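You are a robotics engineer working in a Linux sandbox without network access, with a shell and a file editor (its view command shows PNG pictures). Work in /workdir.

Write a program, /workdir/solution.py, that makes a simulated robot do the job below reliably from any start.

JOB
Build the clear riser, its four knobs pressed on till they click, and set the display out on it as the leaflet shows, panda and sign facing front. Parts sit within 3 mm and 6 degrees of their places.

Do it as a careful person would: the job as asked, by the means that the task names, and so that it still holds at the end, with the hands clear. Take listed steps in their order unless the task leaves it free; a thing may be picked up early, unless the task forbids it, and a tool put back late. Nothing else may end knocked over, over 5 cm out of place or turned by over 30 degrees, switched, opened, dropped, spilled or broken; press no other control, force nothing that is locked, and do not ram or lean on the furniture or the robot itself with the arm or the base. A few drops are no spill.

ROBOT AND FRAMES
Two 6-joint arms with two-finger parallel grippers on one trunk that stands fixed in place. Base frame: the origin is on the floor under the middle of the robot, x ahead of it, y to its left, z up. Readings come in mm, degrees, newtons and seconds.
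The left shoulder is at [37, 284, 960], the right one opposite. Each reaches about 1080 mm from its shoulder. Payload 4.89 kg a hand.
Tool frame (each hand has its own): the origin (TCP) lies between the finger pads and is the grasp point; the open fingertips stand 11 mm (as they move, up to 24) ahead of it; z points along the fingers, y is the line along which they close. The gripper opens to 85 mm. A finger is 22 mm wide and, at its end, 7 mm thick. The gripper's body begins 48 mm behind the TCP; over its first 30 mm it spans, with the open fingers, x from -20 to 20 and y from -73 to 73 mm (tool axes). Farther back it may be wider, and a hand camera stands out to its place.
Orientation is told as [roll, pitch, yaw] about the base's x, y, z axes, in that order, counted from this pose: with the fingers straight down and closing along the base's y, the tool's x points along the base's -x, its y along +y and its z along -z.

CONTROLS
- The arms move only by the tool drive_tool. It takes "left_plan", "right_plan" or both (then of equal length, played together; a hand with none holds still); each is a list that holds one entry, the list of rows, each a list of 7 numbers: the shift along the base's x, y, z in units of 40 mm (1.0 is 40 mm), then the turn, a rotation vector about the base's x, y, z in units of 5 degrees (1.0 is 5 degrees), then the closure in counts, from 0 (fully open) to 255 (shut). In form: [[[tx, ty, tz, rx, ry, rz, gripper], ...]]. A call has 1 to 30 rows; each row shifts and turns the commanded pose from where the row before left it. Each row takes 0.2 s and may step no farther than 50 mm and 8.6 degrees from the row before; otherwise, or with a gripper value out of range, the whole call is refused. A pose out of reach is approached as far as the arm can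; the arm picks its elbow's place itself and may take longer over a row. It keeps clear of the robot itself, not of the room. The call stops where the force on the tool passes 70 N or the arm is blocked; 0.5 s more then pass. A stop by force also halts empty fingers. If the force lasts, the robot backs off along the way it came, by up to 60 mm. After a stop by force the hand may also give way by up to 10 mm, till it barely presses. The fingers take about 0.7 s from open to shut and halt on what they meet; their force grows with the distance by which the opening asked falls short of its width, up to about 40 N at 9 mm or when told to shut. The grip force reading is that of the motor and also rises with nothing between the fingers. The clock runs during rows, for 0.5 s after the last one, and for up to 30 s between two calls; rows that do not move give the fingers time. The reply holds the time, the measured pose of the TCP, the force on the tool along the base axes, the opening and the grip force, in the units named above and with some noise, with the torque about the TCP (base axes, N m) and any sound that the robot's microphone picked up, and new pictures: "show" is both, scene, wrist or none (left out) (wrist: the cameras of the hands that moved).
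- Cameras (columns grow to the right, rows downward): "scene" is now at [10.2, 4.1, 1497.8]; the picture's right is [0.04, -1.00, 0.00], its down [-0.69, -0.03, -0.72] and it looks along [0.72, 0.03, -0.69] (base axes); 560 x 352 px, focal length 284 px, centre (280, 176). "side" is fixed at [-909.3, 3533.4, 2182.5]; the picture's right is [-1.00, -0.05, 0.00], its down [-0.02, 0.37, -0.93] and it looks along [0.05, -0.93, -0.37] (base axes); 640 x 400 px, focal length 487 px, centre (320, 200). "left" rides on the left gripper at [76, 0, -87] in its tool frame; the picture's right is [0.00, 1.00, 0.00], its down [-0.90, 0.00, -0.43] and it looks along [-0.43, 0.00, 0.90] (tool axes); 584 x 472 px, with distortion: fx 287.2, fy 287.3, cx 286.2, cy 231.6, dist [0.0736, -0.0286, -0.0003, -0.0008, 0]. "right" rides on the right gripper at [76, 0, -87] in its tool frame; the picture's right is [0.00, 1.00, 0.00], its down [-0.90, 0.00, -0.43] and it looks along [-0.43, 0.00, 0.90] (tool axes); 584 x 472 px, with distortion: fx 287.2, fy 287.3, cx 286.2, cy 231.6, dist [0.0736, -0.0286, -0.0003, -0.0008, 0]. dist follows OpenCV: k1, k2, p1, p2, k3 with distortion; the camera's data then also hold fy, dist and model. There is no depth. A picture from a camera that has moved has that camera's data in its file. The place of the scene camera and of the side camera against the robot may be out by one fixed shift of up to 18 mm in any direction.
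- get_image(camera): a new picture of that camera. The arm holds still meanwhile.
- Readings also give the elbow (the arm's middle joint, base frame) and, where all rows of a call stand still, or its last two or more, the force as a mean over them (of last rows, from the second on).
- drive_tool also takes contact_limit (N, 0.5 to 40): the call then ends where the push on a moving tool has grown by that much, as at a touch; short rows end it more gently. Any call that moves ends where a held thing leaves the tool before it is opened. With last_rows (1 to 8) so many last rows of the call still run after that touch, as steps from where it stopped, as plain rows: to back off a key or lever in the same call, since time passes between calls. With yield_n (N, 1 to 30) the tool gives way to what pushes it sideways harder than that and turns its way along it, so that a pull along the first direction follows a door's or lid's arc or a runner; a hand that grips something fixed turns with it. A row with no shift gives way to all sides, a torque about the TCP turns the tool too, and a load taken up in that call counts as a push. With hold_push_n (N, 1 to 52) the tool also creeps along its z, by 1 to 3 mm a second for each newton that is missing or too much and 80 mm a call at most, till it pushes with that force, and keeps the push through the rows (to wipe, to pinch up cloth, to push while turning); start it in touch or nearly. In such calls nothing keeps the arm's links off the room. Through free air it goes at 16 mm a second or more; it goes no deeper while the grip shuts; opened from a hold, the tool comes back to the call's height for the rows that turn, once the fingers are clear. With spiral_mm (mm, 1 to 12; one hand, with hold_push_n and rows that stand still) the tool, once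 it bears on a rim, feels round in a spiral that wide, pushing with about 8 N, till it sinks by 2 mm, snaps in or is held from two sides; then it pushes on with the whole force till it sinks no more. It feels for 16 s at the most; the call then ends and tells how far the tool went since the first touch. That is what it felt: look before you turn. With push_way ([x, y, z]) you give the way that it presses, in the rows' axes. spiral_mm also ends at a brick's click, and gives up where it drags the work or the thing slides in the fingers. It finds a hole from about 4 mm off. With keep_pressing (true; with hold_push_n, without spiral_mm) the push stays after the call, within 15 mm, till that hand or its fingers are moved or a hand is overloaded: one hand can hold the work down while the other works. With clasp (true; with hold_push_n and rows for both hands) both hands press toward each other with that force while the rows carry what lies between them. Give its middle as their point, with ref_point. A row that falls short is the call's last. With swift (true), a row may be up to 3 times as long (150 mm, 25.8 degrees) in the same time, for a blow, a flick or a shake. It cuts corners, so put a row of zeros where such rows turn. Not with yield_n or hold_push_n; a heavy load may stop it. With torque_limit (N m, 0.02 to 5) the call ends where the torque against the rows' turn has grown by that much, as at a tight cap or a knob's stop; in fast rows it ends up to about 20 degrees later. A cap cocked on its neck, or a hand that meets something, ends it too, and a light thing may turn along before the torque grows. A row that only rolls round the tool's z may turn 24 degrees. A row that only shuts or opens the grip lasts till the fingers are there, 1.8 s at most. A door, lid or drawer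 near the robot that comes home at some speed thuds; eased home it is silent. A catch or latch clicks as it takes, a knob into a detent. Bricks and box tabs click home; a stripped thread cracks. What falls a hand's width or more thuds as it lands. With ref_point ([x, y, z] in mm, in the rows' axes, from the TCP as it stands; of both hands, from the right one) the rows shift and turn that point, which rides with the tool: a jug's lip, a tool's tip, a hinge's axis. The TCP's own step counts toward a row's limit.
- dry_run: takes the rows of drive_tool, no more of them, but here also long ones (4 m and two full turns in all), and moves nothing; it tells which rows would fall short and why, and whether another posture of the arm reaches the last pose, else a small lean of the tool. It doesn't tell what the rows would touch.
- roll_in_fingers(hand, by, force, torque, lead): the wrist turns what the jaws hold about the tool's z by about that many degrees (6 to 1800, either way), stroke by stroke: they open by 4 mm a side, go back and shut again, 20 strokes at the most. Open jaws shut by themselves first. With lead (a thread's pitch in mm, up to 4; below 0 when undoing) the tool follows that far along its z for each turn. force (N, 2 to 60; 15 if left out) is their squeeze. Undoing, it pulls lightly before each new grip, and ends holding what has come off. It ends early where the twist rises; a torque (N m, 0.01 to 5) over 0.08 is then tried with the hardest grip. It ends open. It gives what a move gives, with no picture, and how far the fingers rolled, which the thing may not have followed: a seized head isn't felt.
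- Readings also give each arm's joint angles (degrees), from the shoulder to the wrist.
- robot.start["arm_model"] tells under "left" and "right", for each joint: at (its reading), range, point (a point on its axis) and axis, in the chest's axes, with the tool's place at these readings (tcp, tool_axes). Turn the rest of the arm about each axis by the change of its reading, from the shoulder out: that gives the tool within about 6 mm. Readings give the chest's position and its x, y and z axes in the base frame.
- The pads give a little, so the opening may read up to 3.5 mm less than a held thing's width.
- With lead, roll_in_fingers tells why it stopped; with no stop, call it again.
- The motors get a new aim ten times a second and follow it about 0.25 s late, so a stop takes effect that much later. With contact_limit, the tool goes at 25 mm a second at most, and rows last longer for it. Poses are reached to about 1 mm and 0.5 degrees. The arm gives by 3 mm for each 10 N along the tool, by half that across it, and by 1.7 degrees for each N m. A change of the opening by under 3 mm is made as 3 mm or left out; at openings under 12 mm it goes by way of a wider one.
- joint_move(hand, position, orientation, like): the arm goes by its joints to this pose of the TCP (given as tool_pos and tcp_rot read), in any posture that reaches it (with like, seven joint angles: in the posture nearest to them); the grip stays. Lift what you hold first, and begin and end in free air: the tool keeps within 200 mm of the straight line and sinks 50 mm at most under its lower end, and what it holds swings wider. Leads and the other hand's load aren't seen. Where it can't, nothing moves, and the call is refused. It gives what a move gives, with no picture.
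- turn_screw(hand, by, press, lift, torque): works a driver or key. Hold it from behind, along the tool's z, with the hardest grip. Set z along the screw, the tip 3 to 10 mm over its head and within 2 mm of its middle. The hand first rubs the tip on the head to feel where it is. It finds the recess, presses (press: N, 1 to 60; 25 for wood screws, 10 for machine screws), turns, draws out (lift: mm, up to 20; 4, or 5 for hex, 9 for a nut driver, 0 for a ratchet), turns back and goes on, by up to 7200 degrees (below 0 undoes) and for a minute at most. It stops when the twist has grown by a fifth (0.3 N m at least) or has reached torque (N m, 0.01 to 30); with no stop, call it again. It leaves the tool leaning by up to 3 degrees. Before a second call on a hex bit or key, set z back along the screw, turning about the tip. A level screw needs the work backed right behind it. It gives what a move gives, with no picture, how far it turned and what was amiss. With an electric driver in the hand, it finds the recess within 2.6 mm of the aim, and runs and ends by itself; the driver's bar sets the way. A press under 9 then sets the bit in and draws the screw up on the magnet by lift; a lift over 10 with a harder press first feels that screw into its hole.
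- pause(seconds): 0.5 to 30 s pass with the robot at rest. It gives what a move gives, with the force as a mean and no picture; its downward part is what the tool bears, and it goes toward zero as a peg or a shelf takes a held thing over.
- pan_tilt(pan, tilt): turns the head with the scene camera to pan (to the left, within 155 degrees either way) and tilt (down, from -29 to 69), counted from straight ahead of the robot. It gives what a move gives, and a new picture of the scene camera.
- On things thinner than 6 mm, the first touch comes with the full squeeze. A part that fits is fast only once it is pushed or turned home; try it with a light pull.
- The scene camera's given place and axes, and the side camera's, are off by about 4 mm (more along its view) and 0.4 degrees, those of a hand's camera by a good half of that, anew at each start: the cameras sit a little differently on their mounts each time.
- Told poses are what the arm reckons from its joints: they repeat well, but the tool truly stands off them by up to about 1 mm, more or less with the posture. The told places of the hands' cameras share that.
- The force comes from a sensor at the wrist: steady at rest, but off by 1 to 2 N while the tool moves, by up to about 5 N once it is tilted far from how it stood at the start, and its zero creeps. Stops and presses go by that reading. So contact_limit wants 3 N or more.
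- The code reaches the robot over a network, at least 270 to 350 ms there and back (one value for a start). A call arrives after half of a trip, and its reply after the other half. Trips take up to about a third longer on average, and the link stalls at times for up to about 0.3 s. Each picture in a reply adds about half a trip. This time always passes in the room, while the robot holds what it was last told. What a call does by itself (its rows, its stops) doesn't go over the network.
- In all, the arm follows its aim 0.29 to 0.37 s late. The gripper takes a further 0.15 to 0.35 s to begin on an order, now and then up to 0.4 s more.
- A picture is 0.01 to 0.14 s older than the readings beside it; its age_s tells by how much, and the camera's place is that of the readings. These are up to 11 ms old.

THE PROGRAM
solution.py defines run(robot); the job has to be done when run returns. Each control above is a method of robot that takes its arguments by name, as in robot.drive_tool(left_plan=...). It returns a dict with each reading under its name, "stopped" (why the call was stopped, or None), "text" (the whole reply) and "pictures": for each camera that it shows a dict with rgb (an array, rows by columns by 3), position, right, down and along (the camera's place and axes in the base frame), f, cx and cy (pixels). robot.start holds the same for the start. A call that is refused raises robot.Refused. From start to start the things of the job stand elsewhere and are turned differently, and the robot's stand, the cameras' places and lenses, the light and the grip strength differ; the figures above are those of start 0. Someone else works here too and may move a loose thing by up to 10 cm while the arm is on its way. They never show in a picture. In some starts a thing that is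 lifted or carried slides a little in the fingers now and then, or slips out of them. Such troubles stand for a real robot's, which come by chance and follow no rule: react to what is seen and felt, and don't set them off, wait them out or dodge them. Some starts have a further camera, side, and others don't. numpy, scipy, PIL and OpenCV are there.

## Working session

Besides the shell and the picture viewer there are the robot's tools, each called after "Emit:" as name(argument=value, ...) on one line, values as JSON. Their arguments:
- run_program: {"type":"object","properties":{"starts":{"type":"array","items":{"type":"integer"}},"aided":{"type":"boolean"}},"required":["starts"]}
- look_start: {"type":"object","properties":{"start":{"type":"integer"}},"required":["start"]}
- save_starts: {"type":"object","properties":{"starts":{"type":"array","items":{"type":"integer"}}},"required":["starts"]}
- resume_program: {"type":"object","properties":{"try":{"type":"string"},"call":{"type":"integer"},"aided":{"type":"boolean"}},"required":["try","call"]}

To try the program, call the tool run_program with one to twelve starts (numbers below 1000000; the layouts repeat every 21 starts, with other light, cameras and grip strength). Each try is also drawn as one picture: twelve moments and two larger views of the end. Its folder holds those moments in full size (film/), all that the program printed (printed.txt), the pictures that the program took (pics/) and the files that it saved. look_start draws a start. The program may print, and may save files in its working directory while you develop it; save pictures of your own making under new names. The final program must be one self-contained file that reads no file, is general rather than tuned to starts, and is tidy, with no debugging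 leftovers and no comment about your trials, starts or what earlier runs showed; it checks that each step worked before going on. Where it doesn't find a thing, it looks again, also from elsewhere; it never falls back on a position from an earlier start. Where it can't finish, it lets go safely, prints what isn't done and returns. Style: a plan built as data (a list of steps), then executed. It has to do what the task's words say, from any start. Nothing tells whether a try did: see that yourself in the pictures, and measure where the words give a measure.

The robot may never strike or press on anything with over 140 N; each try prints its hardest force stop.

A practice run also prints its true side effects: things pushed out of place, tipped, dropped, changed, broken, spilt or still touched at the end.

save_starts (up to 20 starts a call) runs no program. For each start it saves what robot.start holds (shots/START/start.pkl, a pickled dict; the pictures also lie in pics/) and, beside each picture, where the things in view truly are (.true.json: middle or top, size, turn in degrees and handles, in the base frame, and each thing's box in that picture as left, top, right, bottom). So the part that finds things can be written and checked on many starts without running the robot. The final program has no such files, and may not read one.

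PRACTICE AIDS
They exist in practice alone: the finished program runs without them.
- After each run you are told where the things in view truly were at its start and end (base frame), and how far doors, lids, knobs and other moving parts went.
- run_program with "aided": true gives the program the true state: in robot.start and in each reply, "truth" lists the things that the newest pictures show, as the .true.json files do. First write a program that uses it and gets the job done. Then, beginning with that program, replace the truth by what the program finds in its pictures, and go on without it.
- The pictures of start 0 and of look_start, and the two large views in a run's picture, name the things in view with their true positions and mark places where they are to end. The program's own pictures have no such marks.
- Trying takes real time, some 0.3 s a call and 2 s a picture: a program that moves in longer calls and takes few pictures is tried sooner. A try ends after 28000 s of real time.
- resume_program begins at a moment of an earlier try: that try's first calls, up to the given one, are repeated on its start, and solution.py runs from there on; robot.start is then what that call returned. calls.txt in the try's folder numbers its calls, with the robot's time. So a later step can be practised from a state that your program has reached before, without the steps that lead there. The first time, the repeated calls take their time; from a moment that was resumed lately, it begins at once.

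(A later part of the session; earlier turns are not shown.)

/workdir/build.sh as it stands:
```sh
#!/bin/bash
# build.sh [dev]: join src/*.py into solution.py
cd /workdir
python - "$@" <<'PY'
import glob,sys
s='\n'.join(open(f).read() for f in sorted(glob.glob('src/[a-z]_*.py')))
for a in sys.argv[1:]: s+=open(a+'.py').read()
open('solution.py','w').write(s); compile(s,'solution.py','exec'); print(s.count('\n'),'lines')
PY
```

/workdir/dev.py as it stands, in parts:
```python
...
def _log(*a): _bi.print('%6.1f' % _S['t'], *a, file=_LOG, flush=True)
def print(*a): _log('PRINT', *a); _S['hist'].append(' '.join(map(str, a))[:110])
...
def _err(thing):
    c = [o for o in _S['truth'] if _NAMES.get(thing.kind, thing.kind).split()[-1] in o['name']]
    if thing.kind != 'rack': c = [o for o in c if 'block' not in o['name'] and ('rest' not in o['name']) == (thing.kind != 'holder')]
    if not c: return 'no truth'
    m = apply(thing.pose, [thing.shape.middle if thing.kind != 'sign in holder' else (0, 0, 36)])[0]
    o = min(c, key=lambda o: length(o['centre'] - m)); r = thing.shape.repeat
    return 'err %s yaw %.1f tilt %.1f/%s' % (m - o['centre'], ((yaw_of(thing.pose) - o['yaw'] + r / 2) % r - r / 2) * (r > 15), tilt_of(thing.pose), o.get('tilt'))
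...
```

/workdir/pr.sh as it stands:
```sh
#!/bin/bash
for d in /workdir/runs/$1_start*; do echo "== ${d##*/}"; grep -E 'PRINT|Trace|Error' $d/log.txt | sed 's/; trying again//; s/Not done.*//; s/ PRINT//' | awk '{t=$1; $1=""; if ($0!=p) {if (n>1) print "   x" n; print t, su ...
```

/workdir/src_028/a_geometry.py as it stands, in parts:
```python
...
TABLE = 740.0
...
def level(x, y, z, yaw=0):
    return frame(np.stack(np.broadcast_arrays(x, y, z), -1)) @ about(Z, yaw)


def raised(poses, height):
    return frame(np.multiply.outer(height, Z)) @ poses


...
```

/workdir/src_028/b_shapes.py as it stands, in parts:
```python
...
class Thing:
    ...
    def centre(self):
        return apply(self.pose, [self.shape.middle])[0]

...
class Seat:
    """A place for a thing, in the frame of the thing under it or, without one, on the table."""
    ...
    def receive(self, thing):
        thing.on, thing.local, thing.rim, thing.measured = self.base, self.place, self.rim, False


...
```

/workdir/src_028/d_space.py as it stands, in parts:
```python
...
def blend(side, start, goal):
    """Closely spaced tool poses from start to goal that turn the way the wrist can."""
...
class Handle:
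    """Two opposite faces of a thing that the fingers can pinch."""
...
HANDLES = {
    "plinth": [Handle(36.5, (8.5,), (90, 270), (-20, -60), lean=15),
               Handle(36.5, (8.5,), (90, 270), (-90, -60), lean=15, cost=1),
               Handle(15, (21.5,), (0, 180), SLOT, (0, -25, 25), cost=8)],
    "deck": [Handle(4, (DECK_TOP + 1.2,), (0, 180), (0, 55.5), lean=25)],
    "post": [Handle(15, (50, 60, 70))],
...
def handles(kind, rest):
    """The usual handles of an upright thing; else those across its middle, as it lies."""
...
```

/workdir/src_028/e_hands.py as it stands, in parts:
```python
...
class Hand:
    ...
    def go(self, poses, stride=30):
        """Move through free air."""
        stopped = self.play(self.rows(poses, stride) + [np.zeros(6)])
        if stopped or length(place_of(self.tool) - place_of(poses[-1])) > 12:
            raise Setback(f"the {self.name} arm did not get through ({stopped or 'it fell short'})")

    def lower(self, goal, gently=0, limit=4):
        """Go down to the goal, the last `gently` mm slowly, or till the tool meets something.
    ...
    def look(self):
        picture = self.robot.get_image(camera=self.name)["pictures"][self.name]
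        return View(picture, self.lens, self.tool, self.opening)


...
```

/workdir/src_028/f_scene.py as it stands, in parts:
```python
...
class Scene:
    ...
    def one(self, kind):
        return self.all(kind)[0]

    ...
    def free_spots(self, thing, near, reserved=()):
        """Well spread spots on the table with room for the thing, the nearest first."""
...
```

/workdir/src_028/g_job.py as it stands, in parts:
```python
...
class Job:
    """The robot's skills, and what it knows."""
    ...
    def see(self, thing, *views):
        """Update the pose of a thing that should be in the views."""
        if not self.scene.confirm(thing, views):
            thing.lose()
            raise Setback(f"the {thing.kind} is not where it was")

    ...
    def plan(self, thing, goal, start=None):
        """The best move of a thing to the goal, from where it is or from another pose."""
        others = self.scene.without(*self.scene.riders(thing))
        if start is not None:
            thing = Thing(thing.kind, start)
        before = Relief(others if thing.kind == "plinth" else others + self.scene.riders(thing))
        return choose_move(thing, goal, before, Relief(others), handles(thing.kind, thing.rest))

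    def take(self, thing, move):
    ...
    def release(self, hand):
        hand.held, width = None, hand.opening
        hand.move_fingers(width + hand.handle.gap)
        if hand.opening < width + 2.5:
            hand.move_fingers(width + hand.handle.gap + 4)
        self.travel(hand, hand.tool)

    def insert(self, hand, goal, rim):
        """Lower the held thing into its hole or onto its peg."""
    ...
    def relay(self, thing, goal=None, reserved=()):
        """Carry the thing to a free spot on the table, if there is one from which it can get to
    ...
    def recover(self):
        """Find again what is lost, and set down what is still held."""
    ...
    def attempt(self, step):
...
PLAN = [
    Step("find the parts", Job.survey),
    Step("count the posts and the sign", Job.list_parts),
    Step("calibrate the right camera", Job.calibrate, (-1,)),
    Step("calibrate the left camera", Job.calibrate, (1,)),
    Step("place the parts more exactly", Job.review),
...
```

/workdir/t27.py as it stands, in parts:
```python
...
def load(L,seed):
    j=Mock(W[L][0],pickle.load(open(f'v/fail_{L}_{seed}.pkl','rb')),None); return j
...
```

```bash
cd /workdir && cat x8.py | head -40; cat drop.py | head -60; cat rs.py; cat ed.py; python - <<'E'
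import pickle
T=pickle.load(open('runs/029_start85/endtruth.pkl','rb'))
print([o for o in T if 'panda' in o['name']])
E
```

```text
def _extra(job, robot):
    hand=job.use(-1); t=min(job.scene.all('truffle'),key=lambda t:length(t.centre-place_of(hand.tool)))
    for depth,hover,sq,lean in ((9,1,2.5,0),(9,1,2.5,0),(9,1,2.5,30),(10.5,1,2.5,0),(10.5,1,2.5,30),(12,1,2.5,0),(12,1,2.5,30),(13.5,1,2.5,0),(9,1,2.5,45),(7,3,2.5,0),(7,3,2.5,0),(7,3,2.5,30)):
        h=Handle(21.4,(depth,),(90,),squeeze=sq,hover=hover); G,c=grasps(t.shape,h); P=(t.pose@G).reshape(-1,4,4)
        k=np.argmin(angle_between(P,tool_pose((0,0,0),(0,-lean,0)))); m=Move(0,-1,h,36,G.reshape(-1,4,4)[k],frame())
        try:
            job.take(t,m); p0=t.pose; here=hand.tool; w0=hand.opening
            hand.go([raised(here,30),frame((0,60,30))@here,frame((0,-30,30))@here,raised(here,30)],20); hand.look(); e=_err(t); w1=hand.opening
            hand.lower(raised(here,hover),10); p0=t.pose; t.pose=level(*p0[:2,3],TABLE,0); job.release(hand); job.scene.confirm(t,[hand.look()])
            _log('PRINT test',depth,hover,lean,'w',w0,w1,'held',e,'moved',place_of(t.pose)-place_of(p0),_err(t))
        except Setback as s:
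            _log('PRINT test',depth,lean,s); job.recover()
    return True

# ---- test only: fumble on purpose, to practise the recovery; carry on after a failure
_FUMBLED = set(); _rng = np.random.default_rng(int(_time.time() * 1000) % 100000 + _os.getpid()); _S['budget'] = 1700
_FUMBLE = dict(post=.15, sign=.7, tin=.35, deck=.15, knob=.3, tub=.45, dish=.6, panda=.7, truffle=.35)
_go = Hand.go
def _fumble(hand, poses, stride=30):
    t = hand.held
    if t and np.all(stride == 20) and t not in _FUMBLED:
        _FUMBLED.add(t)
        if _rng.random() < _FUMBLE.get(t.kind.split()[-1], 0):
            rows = hand.rows(poses, stride); k = int(min(_rng.integers(1, 12), len(rows) - 4)); c = lambda w: int(np.clip(round((OPEN - w) / 0.335), 0, 255))
            plan = [[*map(float, r), c(hand.asked if i < k else hand.opening + 8)] for i, r in enumerate(rows[:k + 5])]
            hand.note(hand.robot.drive_tool(**{hand.name + '_plan': [plan]})); _log('FUMBLE', t.kind, 'row', k, place_of(t.pose))
            hand.play([np.zeros(6)] * 4)
    _go(hand, poses, stride)
Hand.go = _fumble
def _run(robot):
    job = Job(robot)
    for step in PLAN:
        try: job.attempt(step)
        except RuntimeError: raise
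        except Exception as f:
            print('FAILED', step.title, repr(f)[:70])
            if not isinstance(f, Failure): _log(_tb.format_exc()[-700:])
            job.give_up(); job.scene.things = [t for t in job.scene.things if not (t.lost and t.kind in PORTABLE)]
            if 'post' in step.title and 'knob' not in step.title: return
"""rs.py RUN PICTURE [extra ...]: dev build that restores the job's state of that picture; prints the call to resume at"""
import sys,glob,pickle,base64,os,re
run,n=sys.argv[1],int(sys.argv[2]); f=glob.glob(f'/workdir/runs/{run}/p{n:03d}_*.pkl')[0]
d=pickle.load(open(f,'rb'))
st={k:d.get(k) for k in ('things','sides','held','grasp','step','placed','handle','asked','lenses','clicked')}; st['hand']=f[-5]
os.system('./build.sh dev')
open('solution.py','a').write('''
import base64 as _b64
_ST = _pk.loads(_b64.b64decode(%r))
def _restore(robot):
    robot.start = robot.pause(seconds=0.5); job = Job(robot); _S['job'] = job; job.scene.sides = _ST['sides']
    T = job.scene.things = [Thing(k, p, lost=l) for k, p, o, r, l, pl in _ST['things']]
    at = lambda i: None if i is None else T[i]
    for t, e in zip(T, _ST['things']):
        t.attach(at(e[2]))
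        if e[5]: t.rim, t.measured, t.seats = *e[5][:2], [Seat(at(b), p, r) for b, p, r in e[5][2]]
        elif t.on: t.rim = {'post': 13, 'sign': 12, 'deck': 15, 'knob': 8.5}.get(t.kind, 14 * ('tin' in t.kind))
    for h in job.hands.values():
        h.lens.error, h.lens.grey = _ST['lenses'][h.name[0]]; h.asked = h.opening
        if h.name[0] == _ST['hand'] and _ST['held'] is not None:
            h.held, h.grasp, h.asked, h.handle = T[_ST['held']], _ST['grasp'], _ST['asked'], Handle(**_ST['handle'])
    job.placed = {k: T[i] for k, i in (_ST['placed'] or {}).items()}; job.clicked = {T[i] for i in _ST['clicked'] or []}
    return job
def _extra(job, robot): pass
def _run(robot):
    job = _restore(robot)
    if _extra(job, robot): return
    for step in PLAN[[s.title for s in PLAN].index(_ST['step']):]:
        try: job.attempt(step)
        except Failure as f: job.give_up(); print('Stopped', f); return
    print('done')
'''%base64.b64encode(pickle.dumps(st)).decode()+''.join(open(a+'.py').read() for a in sys.argv[3:]))
print('resume at call',d['call'],d['step'])
def sub(f,a,b):
    f=[p for p in __import__('glob').glob('/workdir/src/%s_*.py'%f)][0] if len(f)==1 else f
    s=open(f).read(); assert s.count(a)==1,(f,s.count(a),a); open(f,'w').write(s.replace(a,b))
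def between(f,a,z,b):
    """replace from a up to (not including) z"""
    f=[p for p in __import__('glob').glob('/workdir/src/%s_*.py'%f)][0] if len(f)==1 else f
    s=open(f).read(); assert s.count(a)==1,(f,s.count(a),a); i=s.index(a); j=s.index(z,i+1) if z else len(s); open(f,'w').write(s[:i]+b+s[j:])
[{'name': 'panda ornament', 'centre': [839.0, 11.0, 890.0], 'size': [52.0, 52.0, 80.0], 'yaw': -91.0, 'tilt': 0, 'foot_top_z': [850.0, 930.0]}]
```

```bash
cd /workdir && cat src/c_vision.py
```

```text
# -------------------------------------------------------------------------------------- vision

# Ranges of hue, saturation and value, in a picture balanced so that the table is (1, 1, 1).
COLOURS = {
    "table": ((-60, 300), (0, 0.14), (0.4, 1.7)),
    "wood": ((22, 37), (0.33, 0.8), (0.25, 1.9)),
    "yellow": ((38, 58), (0.4, 1), (0.5, 9)),
    "orange": ((9, 27), (0.55, 1), (0.5, 9)),
    "blue": ((205, 238), (0.28, 1), (0.25, 9)),
    "green": ((140, 200), (0.14, 1), (0.08, 0.9)),
    "red": ((-14, 12), (0.4, 1), (0.15, 1.4)),
    "foil": ((105, 153), (0.55, 1), (0.1, 9)),
    "lawn": ((58, 110), (0.3, 1), (0.12, 1.3)),
    "purple": ((-75, 20), (0.13, 0.6), (0.15, 1.1)),
    "brass": ((34, 60), (0.45, 1), (0.15, 9)),
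    "rim": ((18, 42), (0.25, 1), (0.5, 9)),
    "paper": ((25, 70), (0.055, 0.32), (0.5, 9)),
    "label": ((25, 60), (0.15, 0.62), (0.4, 9)),
    "glare": ((-60, 300), (0, 0.2), (1.5, 9)),
    "black": ((-60, 300), (0, 1), (0, 0.4)),
    "gleam": ((-60, 300), (0, 0.4), (0.8, 9)),
    "line": ((-60, 300), (0, 0.5), (0.5, 9)),
}
BITS = {name: 1 << i for i, name in enumerate(COLOURS)}
HIDDEN = 1 << len(COLOURS)


def bits_of(part):
    return sum(BITS[name] for name in part.colour.split())


def square(size):
    return np.ones((size, size), np.uint8)


def backdrop(image, size):
    """The image without its bright streaks and specks that are narrower than so many pixels."""
    return cv2.morphologyEx(image, cv2.MORPH_OPEN, square(size))


@dataclass
class Lens:
    """Corrections to a hand camera: shift (3), turn (3), focal length in percent; table colour."""
    error: np.ndarray = field(default_factory=lambda: np.zeros(7))
    grey: np.ndarray = None


class View:
    """One picture of a hand camera, with the pose of the tool that took it."""

    def __init__(self, picture, lens, tool, opening):
        self.picture, self.lens, self.tool, self.opening = picture, lens, tool, opening
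        self.rgb = cv2.GaussianBlur(picture["rgb"].astype(np.float32), (0, 0), 0.7)
        self.size = np.array(self.rgb.shape[1::-1])
        left, _, right = np.linalg.svd([picture[axis] for axis in ("right", "down", "along")])
        self.told = frame(picture["position"], (left @ right).T)
        self.correct()

    def correct(self):
        self.camera = nudged(self.told, self.lens.error[:6])
        self.eye = place_of(self.camera)

    def project(self, points):
        """Pixel positions of points; those behind the camera land far outside the picture."""
        picture, local = self.picture, (points - self.eye) @ self.camera[:3, :3]
        x, y = (local[..., i] / np.maximum(local[..., 2], 1) for i in (0, 1))
        k1, k2, p1, p2, k3 = picture["dist"]
        r = np.minimum(x * x + y * y, 2)
        gain, zoom = 1 + r * (k1 + r * (k2 + r * k3)), 1 + self.lens.error[6] / 100
        u = (x * gain + 2 * p1 * x * y + p2 * (r + 2 * x * x)) * picture["f"] * zoom
        v = (y * gain + 2 * p2 * x * y + p1 * (r + 2 * y * y)) * picture["fy"] * zoom
        return np.stack([u + picture["cx"] - 0.5, v + picture["cy"] - 0.5], -1)

    def lookup(self, image, pixels):
        """The nearest pixels' values; what lies outside gets the value of the border."""
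        index = np.clip(pixels + 0.5, 0, self.size - 1).astype(np.int32)
        return image[index[..., 1], index[..., 0]]

    def cover(self, mask, pose, part):
        points = apply(pose, part.points)
        points = points[(points - self.eye) @ self.camera[:3, 2] > 10]
        if len(points):
            corners = self.project(points).round().astype(np.int32)
            cv2.fillConvexPoly(mask, cv2.convexHull(corners), 1)

    @cached_property
    def own_hand(self):
        mask = np.zeros(self.rgb.shape[:2], np.uint8)
        mask[[0, -1]] = mask[:, [0, -1]] = 1
        for part in finger_parts(self.opening) + [PALM]:
            self.cover(mask, self.tool, part)
        return mask

    def hidden(self, others=(), thing=None):
        """The pixels that show the hand, or other things that may hide the thing or pass for it."""
        mask = self.own_hand.copy()
        for other in others:
            hides = {"solid": True, "print": True, "line": other.rides_on(thing),
                     "support": thing and thing.shape.radius > 90 and not thing.rides_on(other)}
            for part in other.shape.parts:
                if hides.get(part.role):
                    self.cover(mask, other.pose, part)
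        return cv2.dilate(mask, square(5)) > 0

    def behind(self, other, thing):
        """Whether a small thing stands wholly beyond another one."""
        far, near = (length(apply(item.pose, item.shape.points)[:, :2] - self.eye[:2])
                     for item in (other, thing))
        return other.kind in PORTABLE and far.min() > near.max()

    @cached_property
    def colours(self):
        """For each pixel, the bits of all the colours that it might be."""
        balanced = (self.rgb / self.lens.grey).astype(np.float32)
        hue, saturation, value = cv2.split(cv2.cvtColor(balanced, cv2.COLOR_RGB2HSV))
        grey = balanced.mean(-1)
        also = {"line": grey > 1.1 * backdrop(grey, 7) + 0.02,
                "gleam": grey > 1.3 * backdrop(grey, 13),
                "rim": saturation > backdrop(saturation, 13) + 0.17}
        bits = np.zeros(hue.shape, np.int32)
        for name, (hues, saturations, values) in COLOURS.items():
            match = ((hue - hues[0]) % 360 <= hues[1] - hues[0]) & also.get(name, True)
            match &= (saturation >= saturations[0]) & (saturation <= saturations[1])
            match &= (value >= values[0]) & (value <= values[1])
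            if name in also:
                match = cv2.dilate(match.astype(np.uint8), square(9 if name == "gleam" else 3)) > 0
            bits[match] |= BITS[name]
        return bits


def table_grid(spacing):
    """Points on the part of the table plane that the arms reach."""
    x, y = np.meshgrid(np.arange(520, 1160, spacing), np.arange(-700, 780, spacing), indexing="ij")
    return np.stack([x, y, np.full(x.shape, TABLE)], -1)


def balance(views):
    """The colour of the table, which fills most of these views of one camera."""
    points = table_grid(10)[10:-12, 30:-30].reshape(-1, 3)
    seen = np.vstack([view.lookup(view.rgb, pixels)[~view.lookup(view.hidden(), pixels)]
                      for view in views for pixels in [view.project(points)]])
    grey = np.median(seen[seen.min(1) > 0.7 * seen.max(1)], axis=0)
    for _ in range(3):
        grey = np.median(seen[(seen / grey).min(1) > 0.88 * (seen / grey).max(1)], axis=0)
    return grey


def table_outline(views):
    """The four corners of the stretch of table top that the views show."""
    points = table_grid(3)
    votes = sum(np.where(view.lookup(view.colours, pixels) & BITS["table"], 1, -1)
                * ~view.lookup(view.hidden(), pixels)
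                for view in views for pixels in [view.project(points)])
    bare = backdrop((votes > 0).astype(np.uint8), 7)
    _, labels, stats, _ = cv2.connectedComponentsWithStats(bare)
    top = points[labels == 1 + stats[1:, cv2.CC_STAT_AREA].argmax()]
    return cv2.boxPoints(cv2.minAreaRect(top[:, :2].astype(np.float32)))


def sky():
    """Directions spread evenly over the upper half of a sphere."""
    height, angle = (np.arange(130) + 0.5) / 130, np.arange(130) * np.pi * (3 - 5 ** 0.5)
    return np.c_[np.c_[np.cos(angle), np.sin(angle)] * np.sqrt(1 - height ** 2)[:, None], height]


SKY = sky()


@cache
def template(shape, rest):
    """The shape resting on level ground: its pose, sample points on its surface and on rings
    around it, their colours, which are on the surface, and their weights from each direction."""
    pose = shape.resting(rest)
    points, normals, bits = shape.samples
    body = apply(pose, shape.points)
    corners = body[ConvexHull(body[:, :2]).vertices] * (1, 1, 0)
    ring = trace(corners, length(corners - np.roll(corners, 1, 0)).sum() / 40)
    outward = np.cross(np.roll(ring, -1, 0) - np.roll(ring, 1, 0), Z)
    ring += outward / length(outward)[:, None] * (5 + shape.radius / 25)
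    ring = np.vstack([ring, ring + min(body[:, 2].max(), 90) * Z]) if shape.solids else ring[:0]
    ways = SKY @ pose[:3, :3]
    weights, ring_weights = (ways @ normals.T).clip(min=0), np.ones((len(ways), len(ring)))
    for part in shape.solids:
        weights *= ~part.crossed(points, ways[:, None], 0, 1e3)
        ring_weights *= ~part.crossed(apply(inverse(pose), ring), ways[:, None], -1e3, 1e3)
    return (pose, np.vstack([apply(pose, points), ring]),
            np.r_[bits, np.full(len(ring), bits_of(shape.parts[0]))],
            np.arange(len(points) + len(ring)) < len(points), np.c_[weights, ring_weights])


class Matcher:
    """Tells how well the colours in some views agree with a shape at rest on given spots.

    The surface has to show its colours, and the rings around it other ones."""

    def __init__(self, thing, views, others, rest):
        self.shape, self.views = thing.shape, views
        self.rest, *self.samples, self.weights = template(thing.shape, rest)
        self.images = [np.where(view.hidden(others, thing), HIDDEN, view.colours) for view in views]

    def tally(self, poses, stride=1):
        """Summed over the views: how much is in sight and how much of that disagrees,
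        each for the surface and for the rings."""
        points, bits, surface = (column[::stride] for column in self.samples)
        world = apply(poses, points).astype(np.float32)
        middle = apply(poses, [points.mean(0)])[..., 0, :]
        groups = np.c_[surface, ~surface] / len(points)
        sight, wrong = np.zeros((2,) + poses.shape[:-2] + (2,))
        for view, image in zip(self.views, self.images):
            way = np.einsum("...i,...ij->...j", view.eye - middle, poses[..., :3, :3])
            found = view.lookup(image, view.project(world))
            weight = self.weights[:, ::stride][(way @ SKY.T).argmax(-1)] * (found != HIDDEN)
            sight += weight @ groups
            wrong += (weight * ((found & bits > 0) != surface)) @ groups
        return sight, wrong

    def score(self, poses, stride=1):
        sight, wrong = self.tally(poses, stride)
        return 0.6 * sight[..., 0] - wrong[..., 0] - wrong[..., 1]

    def likeness(self, pose, least=0.01):
        """The share of the surface that agrees, less what the rings speak against it;
        0 if too little is in sight."""
        sight, wrong = self.tally(pose)
        return 1 - (wrong[0] + wrong[1]) / sight[0] if sight[0] > least else 0

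    def climb(self, pose, step, turn):
        """The best pose nearby on the same level."""
        while step > 0.4:
            dx, dy, yaw = grid([0, -step, step], [0, -step, step], np.unique([0, -turn, turn]))
            poses = np.vstack([pose[None], pose @ level(dx, dy, 0, yaw)])
            best = self.score(poses).round(9).argmax()
            pose = poses[best]
            if best == 0:
                step, turn = step / 2, turn / 2
        return pose

    def search(self, spots, allowed, step):
        """The best pose, at any yaw, on a grid of spots; None if the colour is nowhere."""
        main = self.shape.parts[0]
        height = apply(self.rest, main.points)[:, 2].mean()
        hits = sum(view.lookup(image, view.project(spots + height * Z)) & bits_of(main) > 0
                   for view, image in zip(self.views, self.images))
        hits = cv2.GaussianBlur(hits * allowed * 1.0, (0, 0), self.shape.radius / step / 2.5)
        likely = allowed & (hits > 0.15 * hits.max())
        spots = spots[likely][np.argsort(-hits[likely])[:2000]]
        if len(spots) == 0:
            return None
        repeat = self.shape.repeat if abs(self.rest[2, 2]) > 0.99 else 360
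        turn = min(np.degrees(step / self.shape.radius) * 1.5, 20) if repeat > 15 else 0
        poses = frame(spots)[:, None] @ about(Z, np.arange(0, repeat, turn or repeat))
        poses = poses.reshape(-1, 4, 4)
        for stride, keep in ((13, 4000), (3, 300), (1, 4)):
            scores = np.concatenate([self.score(poses[i:i + 5000], stride)
                                     for i in range(0, len(poses), 5000)])
            poses = poses[np.argsort(-scores)[:keep]]
        return max((self.climb(pose, step / 2, turn / 2) for pose in poses), key=self.score)


def contour(view, things):
    """Points on the outlines of the things as the view sees them, the outlines' normals in the
    picture, and which of the points are on printed lines."""
    found = []
    for thing in things:
        eye = apply(inverse(thing.pose), [view.eye])[0]
        for part in thing.shape.parts:
            if part.role in ("clear", "floor"):
                continue
            first, second = part.silhouette(eye)
            ray = (first + second) / 2 - eye
            spans = view.picture["f"] * length(np.cross(second - first, ray)) / length(ray) ** 2
            edge, share = spread_over(spans, np.clip(spans.sum() / 150, 2.5, 8))
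            way = (second - first)[edge]
            points = first[edge] + share * way
            found.append((apply(thing.pose, points),
                          apply(thing.pose, points + way / length(way)[:, None]),
                          np.full(len(points), part.role == "line")))
    points, onward, is_line = (np.concatenate(column) for column in zip(*found))
    seen = np.ones(len(points), bool)
    for thing in things:
        local = apply(inverse(thing.pose), np.vstack([view.eye, points]))
        for solid in thing.shape.solids:
            seen &= ~solid.crossed(local[0], local[1:] - local[0], 0, 1)
    way = view.project(onward[seen]) - view.project(points[seen])
    return points[seen], way[:, ::-1] * (1, -1) / (length(way)[:, None] + 1e-9), is_line[seen]


def edges(view, things, hidden, reach):
    """Outline points of the things, the pixels of the edges found near them, and their normals."""
    points, across, is_line = contour(view, things)
    pixels = view.project(points)
    offsets = np.arange(-reach - 4, reach + 4.01, 0.25)
    probes = (pixels[:, None] + offsets[:, None] * across[:, None]).astype(np.float32)
    profile = cv2.remap(view.rgb, probes[..., 0], probes[..., 1], cv2.INTER_CUBIC)

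    def at(shift):
        return profile[:, 16 + shift:len(offsets) - 16 + shift]

    ridge = np.minimum(length(at(0) - at(-14)), length(at(0) - at(14)))
    ridge *= at(0)[..., 0] > at(-14)[..., 0] / 2 + at(14)[..., 0] / 2
    strength = np.where(is_line[:, None], ridge, length(at(3) - at(-3)))
    sharp = np.where(is_line[:, None], length(2 * at(0) - at(-9) - at(9)), strength)
    rows, last = np.arange(len(points)), strength.shape[1] - 3
    peak = (strength * (1 - 0.3 * (offsets[16:-16] / reach) ** 2)).argmax(1).clip(2, last)
    for _ in range(4):
        peak = (peak + np.argmax([sharp[rows, peak + i] for i in (-1, 0, 1)], 0) - 1).clip(2, last)
    low, middle, high = (sharp[rows, peak + i] for i in (-2, 0, 2))
    bend = np.minimum(low - 2 * middle + high, -1e-6)
    shift = offsets[16:-16][peak] + np.clip(0.25 * (low - high) / bend, -0.3, 0.3)
    found = pixels + shift[:, None] * across
    good = (strength[rows, peak] > 6) & (abs(shift) < reach - 0.6)
    good &= ~view.lookup(hidden, pixels) & ~view.lookup(hidden, found)
    return points[good], found[good], across[good]


def misfit(view, points, found, across):
    return ((view.project(points) - found) * across).sum(-1)


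def refine(things, views, others, spread, reaches=(5, 3, 2, 2)):
    """Move the first thing, which bears the rest, so that all outlines meet the edges in the views.

    `spread` tells how far it may be off along and about the base's axes; 0 holds that motion
    fixed. Returns how many outline points then lie on an edge, and what share that is of those
    in sight."""
    spread = np.array(spread, float)
    free = spread > 0
    masks = [view.hidden([other for other in others if not view.behind(other, things[0])], things[0])
             for view in views]
    start, middle = things[0].pose, things[0].centre

    def motion(values):
        change = np.zeros(6)
        change[free] = values * spread[free]
        return nudged(frame(), change, middle)

    values = np.zeros(free.sum())
    for reach in reaches:
        sightings = [edges(view, things, mask, reach) for view, mask in zip(views, masks)]
        undo = inverse(motion(values))

        def residuals(trial):
            moved = motion(trial) @ undo
            return np.concatenate([misfit(view, apply(moved, points), *rest)
                                   for view, (points, *rest) in zip(views, sightings)])

        values = least_squares(lambda trial: np.r_[residuals(trial), trial * reach / 4], values,
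                               loss="cauchy", f_scale=reach / 4, max_nfev=12).x
        things[0].pose = motion(values) @ start
    agreeing = (abs(residuals(values)) < 0.8).sum()
    in_sight = sum((~view.lookup(mask, view.project(contour(view, things)[0]))).sum()
                   for view, mask in zip(views, masks))
    return agreeing, agreeing / max(in_sight, 1)


def best_fit(thing, starts, views, others, least=0.5, spread=(3, 3, 4, 3, 3, 3)):
    """Refine a thing from several starts; it takes the best pose if that fits well enough."""
    expected, fits = thing.pose, []
    for thing.pose in starts:
        fits.append((*refine([thing], views, others, spread, (8, 5, 3, 2)), thing.pose))
    _, share, pose = max(fits, key=lambda fit: fit[0])
    thing.pose = pose if share > least else expected
    return share > least


def read_sign(sign, view):
    """Of the four poses in which the sign has the same outline, take the one that its lettering
    tells: the headline is at the top of its front, and its foot and its back are plain."""
    def lettered(low, high):
        x, z = grid(np.arange(-25, 25), np.arange(low, high))
        pixels = view.project(apply(sign.pose, np.c_[x, np.full(len(x), -2), z]))
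        dark, light = np.percentile(view.lookup(view.rgb, pixels)[:, 1], (25, 92))
        return light > 1.5 * dark

    if apply(inverse(sign.pose), [view.eye])[0, 1] > 0:
        sign.pose = sign.pose @ about(Z, 180)
    if not lettered(44, 53):
        turn = (0, 180, 0) if lettered(30, 40) else (0, 0, 180)
        sign.pose = nudged(sign.pose, [0, 0, 0, *turn], sign.shape.middle)


def read_post(post, views, others):
    """Fit a lying post by its gleam, for it mirrors the table and its outline hardly shows. Its
    peg is the end that gleams farther beyond the shoulder. Tells whether it is a post at all."""
    sights = [np.float32(~view.hidden(others, post)) for view in views]
    shades = [np.log(view.rgb.mean(-1) + 8) for view in views]
    gleams = [cv2.GaussianBlur((shade - backdrop(shade, 25) - 0.3) * sight, (0, 0), 2)
              for shade, sight in zip(shades, sights)]

    def seen(images, poses, points):
        pixels = [view.project(apply(poses, points)).T[::-1] for view in views]
        return np.array([map_coordinates(*pair, order=1).T for pair in zip(images, pixels)])

    def shine(poses, along=np.linspace(-53, 53, 23), most=np.inf):
        line = np.c_[np.where(abs(along) < 42, -3.7, -1.8), 0 * along, along]
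        return seen(gleams, poses, line).clip(max=most).mean((0, 2))

    def steps(poses, radius, along):
        angles, out = np.radians(np.arange(-45, 46, 10)), 0.8 * np.sign(along) * Z
        arc = np.c_[-radius * np.cos(angles), radius * np.sin(angles), 0 * angles + along]
        fall = seen(shades, poses, arc - out) - seen(shades, poses, arc + out)
        return fall * seen(sights, poses, arc)

    # These poses lie in the middle of its barrel, with z along it and -x upward.
    middle = frame(55.5 * Z)
    pose, propped = post.pose @ middle, True
    for count, step in ((7, 2), (2, 0.7)):
        span = np.arange(-count, count + 1) * step
        side, turn, up, tilt = grid(span, span, *[1.5 * span if propped else 0] * 2)
        poses = pose @ level(-up, side, 0) @ turned(np.c_[turn, tilt, 0 * up])
        best = (shine(poses) - 0.003 * (abs(up) + abs(tilt))).argmax()
        pose, propped = poses[best], up[best] or tilt[best]
    poses = pose @ level(0, 0, np.arange(-30, 30, 0.1))
    inside, beyond = np.r_[-54:-44, 45:55], np.r_[-63:-57, 58:64]
    best = (shine(poses, inside, 0.1) - shine(poses, beyond, 0.1)).argmax()
    poses = poses[max(best - 50, 0):best + 50]
    tips = sum(steps(poses, 3.6, end).clip(min=0).mean((0, 2)) for end in (-55.5, 55.5))
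    shoulders = sum(abs(steps(poses, 7.5, end)).mean((0, 2)) for end in (-42.5, 42.5))
    shoulders *= abs(np.arange(len(poses)) - tips.argmax()) < 18
    pose = poses[shoulders.argmax()] @ about(X, 180 * (tips.argmax() < shoulders.argmax()))
    post.pose = pose @ inverse(middle)
    return min(tips.max(), shoulders.max()) > 0.12 and shine(pose[None])[0] > 0.1


def calibrate(deck, views, others):
    """Fit the errors of one camera, and the deck's pose, to the deck's outlines in its views.
    Returns how many points of the outlines then lie on an edge."""
    start, lens = deck.pose, views[0].lens
    spread = np.array([30, 30, 10, 2, 2, 2, 0.3, 0.3, 0.3, 0.7])
    values = np.r_[0, 0, 0, lens.error] / spread

    def adopt(trial):
        (x, y, yaw), lens.error = np.split(trial * spread, [3])
        deck.pose = start @ level(x, y, 0, yaw)
        for view in views:
            view.correct()

    for reach in (9, 6, 4, 2.5, 2):
        sightings = [edges(view, [deck], view.hidden(others), reach) for view in views]
        undo = inverse(deck.pose)

        def residuals(trial):
            adopt(trial)
            return np.concatenate([misfit(view, apply(deck.pose @ undo, points), *rest)
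                                   for view, (points, *rest) in zip(views, sightings)]
                                  + [trial * reach / 8] * 8)

        values = least_squares(residuals, values, loss="cauchy", f_scale=reach / 5, max_nfev=25).x
        adopt(values)
    return (abs(residuals(values)) < 0.5).sum()
```

```bash
cd /workdir && cat > x9.py <<'E'

# ---- test only: how do the panda's grips hold?
_S['budget'] = 900
_V = dict(side=Handle(42, (8,), (90, 270), lean=20), deep0=Handle(46.2, (7.5,), (0, 180), (0, -2.2), lean=20), deep30=Handle(50.1, (7.5,), (30, 210), (2, -3.4), lean=20))
def _run(robot):
    job = Job(robot)
    for step in PLAN[:5]: job.attempt(step)
    t = job.scene.one('panda'); rng = np.random.default_rng(1); usual = HANDLES['panda']
    for i in range(15):
        name = list(_V)[i % 3]
        try:
            for _ in range(6):
                try:
                    job.recover()
                    if t.rest == 'upright': break
                    HANDLES['panda'] = usual; handles.cache_clear(); job.relay(t)
                except Setback as s: _log('PRINT fix', s)
            HANDLES['panda'] = [_V[name]]; handles.cache_clear()
            spots = list(islice(job.scene.free_spots(t, np.array([800, t.centre[1], TABLE])), 4)); m = None
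            for spot in spots[i % 2:]:
                for yaw in rng.permutation(8) * 45:
                    seat = Seat(None, level(*spot, yaw)); m = job.plan(t, seat.pose)
                    if m and m.cost < 6: break
                if m and m.cost < 6: break
            if not m: _log('PRINT test', name, 'no plan'); continue
            hand = job.take(t, m); w0, f0 = hand.opening, hand.force[2]; t.seats.insert(0, seat); hand.look(); e0 = _err(t)
            goal = seat.pose @ hand.grasp
            path = [raised(hand.tool, 140), raised(goal, 140)]
            hand.go([path[0], *blend(hand.side, *path)[4::8], path[1], raised(goal, 52)], 20)
            hand.look(); e1, w1 = _err(t), hand.opening
            hand.lower(goal, 10); seat.receive(t); job.release(hand); v = hand.look(); e2 = _err(t); job.see(t, v)
            _log('PRINT test', name, 'w', w0, w1, 'Fz', f0, '| taken', e0, '| carried', e1, '| put', e2)
        except Setback as s: _log('PRINT test', name, s)
        except Failure as s: _log('PRINT test', name, s); return
E
./build.sh dev x9
```

```text
2154 lines
```

Emit:
run_program(starts=[85,86,65,79], aided=true)

```text
start 85: the program ran to its end; ended at 1066 s after 389 calls; force stops 0; side effects: none; picture: runs/030_start85/film.png
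truly, at the start (base frame, mm): riser plinth middle [876.0, 27.0, 756.0], turned -90.0 degrees; riser post middle [939.0, 475.0, 801.0], turned -90.0 degrees; riser post middle [939.0, 427.0, 801.0], turned -90.0 degrees; riser post middle [938.0, 379.0, 801.0], turned -90.0 degrees; riser post middle [938.0, 331.0, 801.0], turned -90.0 degrees; clear riser deck middle [689.0, 26.0, 755.0], turned -93.0 degrees; small cocoa tub middle [920.0, -256.0, 784.0], turned -78.0 degrees; small cocoa tub middle [816.0, -359.0, 784.0], turned 62.0 degrees; panda ornament middle [674.0, -206.0, 780.0], turned -101.0 degrees; oblong sweet dish middle [816.0, -251.0, 750.0], turned -90.0 degrees; foil truffle middle [627.0, -301.0, 750.0], turned -73.0 degrees; foil truffle middle [983.0, -298.0, 750.0], turned -39.0 degrees; foil truffle middle [723.0, -460.0, 750.0], turned -142.0 degrees; roast sample tin middle [747.0, 532.0, 771.0], turned -28.0 degrees; roast sample tin middle [765.0, 286.0, 771.0], turned 31.0 degrees; roast sample tin middle [848.0, 566.0, 771.0], turned 125.0 degrees
truly, at the end (base frame, mm): riser plinth middle [876.0, 27.0, 756.0], turned -90.0 degrees; riser post middle [939.0, 475.0, 801.0], turned -90.0 degrees; riser post middle [939.0, 427.0, 801.0], turned -90.0 degrees; riser post middle [938.0, 379.0, 801.0], turned -90.0 degrees; riser post middle [938.0, 331.0, 801.0], turned -90.0 degrees; clear riser deck middle [689.0, 26.0, 755.0], turned -93.0 degrees; small cocoa tub middle [920.0, -256.0, 784.0], turned -78.0 degrees; small cocoa tub middle [816.0, -359.0, 784.0], turned 62.0 degrees; panda ornament middle [672.0, -204.0, 780.0], turned -101.0 degrees; oblong sweet dish middle [816.0, -251.0, 750.0], turned -90.0 degrees; foil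 truffle middle [627.0, -301.0, 750.0], turned -73.0 degrees; foil truffle middle [983.0, -298.0, 750.0], turned -39.0 degrees; foil truffle middle [723.0, -460.0, 750.0], turned -142.0 degrees; roast sample tin middle [747.0, 532.0, 771.0], turned -28.0 degrees; roast sample tin middle [765.0, 286.0, 771.0], turned 31.0 degrees; roast sample tin middle [848.0, 566.0, 771.0], turned 125.0 degrees
-1 setbacks; []

start 86: the program ran to its end; ended at 939 s after 364 calls; force stops 0; side effects: none; picture: runs/030_start86/film.png
truly, at the start (base frame, mm): riser plinth middle [886.0, -51.0, 756.0], turned -95.0 degrees; riser post middle [924.0, 331.0, 801.0], turned -86.0 degrees; riser post middle [927.0, 283.0, 801.0], turned -86.0 degrees; riser post middle [930.0, 235.0, 801.0], turned -86.0 degrees; riser post middle [933.0, 187.0, 801.0], turned -86.0 degrees; clear riser deck middle [684.0, -63.0, 755.0], turned -95.0 degrees; small cocoa tub middle [868.0, -457.0, 784.0], turned 138.0 degrees; small cocoa tub middle [1133.0, -289.0, 784.0], turned 85.0 degrees; panda ornament middle [822.0, -323.0, 780.0], turned 153.0 degrees; oblong sweet dish middle [1026.0, -314.0, 750.0], turned 87.0 degrees; foil truffle middle [662.0, -339.0, 750.0], turned 154.0 degrees; foil truffle middle [755.0, -348.0, 750.0], turned -39.0 degrees; roast sample tin middle [681.0, 217.0, 771.0], turned -125.0 degrees; roast sample tin middle [940.0, 420.0, 771.0], turned 119.0 degrees; roast sample tin middle [774.0, 209.0, 771.0], turned 160.0 degrees; cocoa sign middle [716.0, -433.0, 776.0], turned -103.0 degrees
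truly, at the end (base frame, mm): riser plinth middle [886.0, -51.0, 756.0], turned -95.0 degrees; riser post middle [924.0, 331.0, 801.0], turned -86.0 degrees; riser post middle [927.0, 283.0, 801.0], turned -86.0 degrees; riser post middle [930.0, 235.0, 801.0], turned -86.0 degrees; riser post middle [933.0, 187.0, 801.0], turned -86.0 degrees; clear riser deck middle [684.0, -63.0, 755.0], turned -95.0 degrees; small cocoa tub middle [868.0, -457.0, 784.0], turned 138.0 degrees; small cocoa tub middle [1133.0, -289.0, 784.0], turned 85.0 degrees; panda ornament middle [945.0, -410.0, 780.0], turned 167.0 degrees; oblong sweet dish middle [1026.0, -314.0, 750.0], turned 87.0 degrees; foil truffle middle [866.0, -547.0, 750.0], turned -105.0 degrees; foil truffle middle [662.0, -339.0, 750.0], turned 154.0 degrees; foil truffle middle [755.0, -348.0, 750.0], turned -39.0 degrees; roast sample tin middle [681.0, 217.0, 771.0], turned -125.0 degrees; roast sample tin middle [940.0, 420.0, 771.0], turned 119.0 degrees; roast sample tin middle [774.0, 209.0, 771.0], turned 160.0 degrees
-1 setbacks; []

start 65: the program ran to its end; ended at 977 s after 368 calls; force stops 0; side effects: none; picture: runs/030_start65/film.png
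truly, at the start (base frame, mm): riser plinth middle [886.0, -51.0, 756.0], turned -95.0 degrees; riser post middle [924.0, 331.0, 801.0], turned -86.0 degrees; riser post middle [927.0, 283.0, 801.0], turned -86.0 degrees; riser post middle [930.0, 235.0, 801.0], turned -86.0 degrees; riser post middle [933.0, 187.0, 801.0], turned -86.0 degrees; clear riser deck middle [684.0, -63.0, 755.0], turned -95.0 degrees; small cocoa tub middle [868.0, -457.0, 784.0], turned 138.0 degrees; small cocoa tub middle [1133.0, -289.0, 784.0], turned 85.0 degrees; panda ornament middle [822.0, -323.0, 780.0], turned 153.0 degrees; oblong sweet dish middle [1026.0, -314.0, 750.0], turned 87.0 degrees; foil truffle middle [866.0, -547.0, 750.0], turned -105.0 degrees; foil truffle middle [662.0, -339.0, 750.0], turned 154.0 degrees; foil truffle middle [755.0, -348.0, 750.0], turned -39.0 degrees; roast sample tin middle [681.0, 217.0, 771.0], turned -125.0 degrees; roast sample tin middle [940.0, 420.0, 771.0], turned 119.0 degrees; roast sample tin middle [774.0, 209.0, 771.0], turned 160.0 degrees
truly, at the end (base frame, mm): riser plinth middle [886.0, -51.0, 756.0], turned -95.0 degrees; riser post middle [924.0, 331.0, 801.0], turned -86.0 degrees; riser post middle [927.0, 283.0, 801.0], turned -86.0 degrees; riser post middle [930.0, 235.0, 801.0], turned -86.0 degrees; riser post middle [933.0, 187.0, 801.0], turned -86.0 degrees; clear riser deck middle [684.0, -63.0, 755.0], turned -95.0 degrees; small cocoa tub middle [868.0, -457.0, 784.0], turned 138.0 degrees; small cocoa tub middle [1133.0, -289.0, 784.0], turned 85.0 degrees; panda ornament middle [853.0, -334.0, 780.0], turned 44.0 degrees; oblong sweet dish middle [1026.0, -314.0, 750.0], turned 87.0 degrees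; foil truffle middle [866.0, -547.0, 750.0], turned -105.0 degrees; foil truffle middle [662.0, -339.0, 750.0], turned 154.0 degrees; foil truffle middle [755.0, -348.0, 750.0], turned -39.0 degrees; roast sample tin middle [681.0, 217.0, 771.0], turned -125.0 degrees; roast sample tin middle [940.0, 420.0, 771.0], turned 119.0 degrees; roast sample tin middle [774.0, 209.0, 771.0], turned 160.0 degrees
-1 setbacks; []

start 79: the program ran to its end; ended at 1033 s after 382 calls; force stops 0; side effects: none; picture: runs/030_start79/film.png
truly, at the start (base frame, mm): riser plinth middle [998.0, -78.0, 756.0], turned 3.0 degrees; riser post middle [937.0, 489.0, 801.0], turned -101.0 degrees; riser post middle [928.0, 442.0, 801.0], turned -101.0 degrees; riser post middle [918.0, 395.0, 801.0], turned -101.0 degrees; riser post middle [909.0, 347.0, 801.0], turned -101.0 degrees; clear riser deck middle [682.0, 28.0, 755.0], turned -90.0 degrees; small cocoa tub middle [990.0, -247.0, 784.0], turned -21.0 degrees; small cocoa tub middle [774.0, -451.0, 784.0], turned -56.0 degrees; panda ornament middle [877.0, -475.0, 780.0], turned -95.0 degrees; oblong sweet dish middle [1001.0, -384.0, 750.0], turned 140.0 degrees; foil truffle middle [733.0, -341.0, 750.0], turned 19.0 degrees; foil truffle middle [851.0, -223.0, 750.0], turned 99.0 degrees; foil truffle middle [873.0, -291.0, 750.0], turned -133.0 degrees; roast sample tin middle [716.0, 413.0, 771.0], turned 134.0 degrees; roast sample tin middle [749.0, 311.0, 771.0], turned 110.0 degrees; roast sample tin middle [787.0, 120.0, 771.0], turned 122.0 degrees
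truly, at the end (base frame, mm): riser plinth middle [998.0, -78.0, 756.0], turned 3.0 degrees; riser post middle [937.0, 489.0, 801.0], turned -101.0 degrees; riser post middle [928.0, 442.0, 801.0], turned -101.0 degrees; riser post middle [918.0, 395.0, 801.0], turned -101.0 degrees; riser post middle [909.0, 347.0, 801.0], turned -101.0 degrees; clear riser deck middle [682.0, 28.0, 755.0], turned -90.0 degrees; small cocoa tub middle [990.0, -247.0, 784.0], turned -21.0 degrees; small cocoa tub middle [772.0, -451.0, 784.0], turned -57.0 degrees; panda ornament middle [872.0, -471.0, 780.0], turned -99.0 degrees; oblong sweet dish middle [1001.0, -384.0, 750.0], turned 140.0 degrees; foil truffle middle [733.0, -341.0, 750.0], turned 19.0 degrees; foil truffle middle [851.0, -223.0, 750.0], turned 99.0 degrees; foil truffle middle [873.0, -291.0, 750.0], turned -133.0 degrees; roast sample tin middle [716.0, 413.0, 771.0], turned 134.0 degrees; roast sample tin middle [749.0, 311.0, 771.0], turned 110.0 degrees; roast sample tin middle [787.0, 120.0, 771.0], turned 122.0 degrees
-1 setbacks; []
```

```bash
cd /workdir; for s in 85 86 65 79; do echo == $s; grep "PRINT" runs/030_start$s/log.txt | sed 's/PRINT test//; s/err //g; s/  */ /g' | cut -c1-220; done
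```

```text
== 85
 135.6 side the fingers did not close on the panda as they should
 209.6 deep0 the fingers did not close on the panda as they should
 278.4 deep30 the fingers met something above the panda
 339.6 side the fingers did not close on the panda as they should
 405.4 deep0 the fingers met something above the panda
 474.5 deep30 the fingers met something above the panda
 537.1 side the fingers did not close on the panda as they should
 602.2 deep0 the fingers met something above the panda
 671.0 deep30 the fingers met something above the panda
 735.5 side the fingers did not close on the panda as they should
 794.2 deep0 the fingers did not close on the panda as they should
 865.0 deep30 the fingers met something above the panda
 926.1 side the fingers did not close on the panda as they should
 995.6 deep0 the fingers met something above the panda
1064.6 deep30 the fingers met something above the panda
1064.6 PRINT GRADE BAD post far y0 t0; BAD post far y0 t0; BAD post far y0 t0; BAD post far y0 t0; BAD tin far y0 t0; BAD tin far y0 t0; BAD tin far y0 t0; knob unseen; knob unseen; knob unseen; knob unseen; sign unseen;
== 86
 127.1 side the fingers did not close on the panda as they should
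 189.0 deep0 the fingers did not close on the panda as they should
 251.1 deep30 the fingers met something above the panda
 308.1 side the fingers did not close on the panda as they should
 368.6 deep0 the fingers did not close on the panda as they should
 430.7 deep30 the fingers met something above the panda
 488.3 side the fingers did not close on the panda as they should
 552.8 deep0 the fingers met something above the panda
 615.9 deep30 the fingers met something above the panda
 684.2 side w 45.3 45.9 Fz 3.6 | taken [-0.1 -0.5 -0.5] yaw 0.8 tilt 0.0/0 | carried [ 0.1 -0.1 -0.4] yaw 0.3 tilt 0.1/0 | put [ 0. -1. -0.5] yaw 0.0 tilt 0.0/0
 703.1 deep0 the fingers did not close on the panda as they should
 751.0 deep30 the panda is not where it was
 808.0 side the fingers did not close on the panda as they should
 874.3 deep0 the fingers met something above the panda
 937.4 deep30 the fingers met something above the panda
 937.4 PRINT GRADE BAD post far y0 t0; BAD post far y0 t0; BAD post far y0 t0; BAD post far y0 t0; BAD tin far y0 t0; BAD tin far y0 t0; BAD tin far y0 t0; knob unseen; knob unseen; knob unseen; knob unseen; sign unseen;
== 65
 129.1 side the fingers did not close on the panda as they should
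 191.6 deep0 the fingers did not close on the panda as they should
 262.6 deep30 w 49.3 49.3 Fz 0.6 | taken [-0.8 0.1 -0.5] yaw -0.2 tilt 0.0/0 | carried [-0.1 0.9 0.2] yaw -0.1 tilt 0.2/1 | put [ 0. 1. -0.5] yaw -1.0 tilt 0.0/0
 280.6 side the fingers did not close on the panda as they should
 343.8 deep0 the fingers did not close on the panda as they should
 409.1 deep30 the fingers met something above the panda
 467.1 side the fingers did not close on the panda as they should
 536.5 deep0 the fingers did not close on the panda as they should
 601.5 deep30 the fingers met something above the panda
 662.3 side the fingers did not close on the panda as they should
 720.4 deep0 the fingers did not close on the panda as they should
 790.6 deep30 the fingers met something above the panda
 851.0 side the fingers did not close on the panda as they should
 909.6 deep0 the fingers did not close on the panda as they should
 975.3 deep30 the fingers met something above the panda
 975.3 PRINT GRADE BAD post far y0 t0; BAD post far y0 t0; BAD post far y0 t0; BAD post far y0 t0; BAD tin far y0 t0; BAD tin far y0 t0; BAD tin far y0 t0; knob unseen; knob unseen; knob unseen; knob unseen; sign unseen;
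== 79
 130.8 side the fingers did not close on the panda as they should
 200.6 deep0 the fingers met something above the panda
 267.3 deep30 the fingers met something above the panda
 327.7 side the fingers did not close on the panda as they should
 384.4 deep0 the fingers did not close on the panda as they should
 453.0 deep30 the fingers met something above the panda
 513.6 side the fingers did not close on the panda as they should
 577.2 deep0 the fingers did not close on the panda as they should
 645.5 deep30 the fingers met something above the panda
 706.3 side the fingers did not close on the panda as they should
 768.2 deep0 the fingers did not close on the panda as they should
 836.6 deep30 the fingers met something above the panda
 897.0 side the fingers did not close on the panda as they should
 964.6 deep0 the fingers did not close on the panda as they should
1031.4 deep30 the fingers met something above the panda
1031.4 PRINT GRADE BAD post far y0 t0; BAD post far y0 t0; BAD post far y0 t0; BAD post far y0 t0; BAD tin far y0 t0; BAD tin far y0 t0; BAD tin far y0 t0; knob unseen; knob unseen; knob unseen; knob unseen; sign unseen;
```

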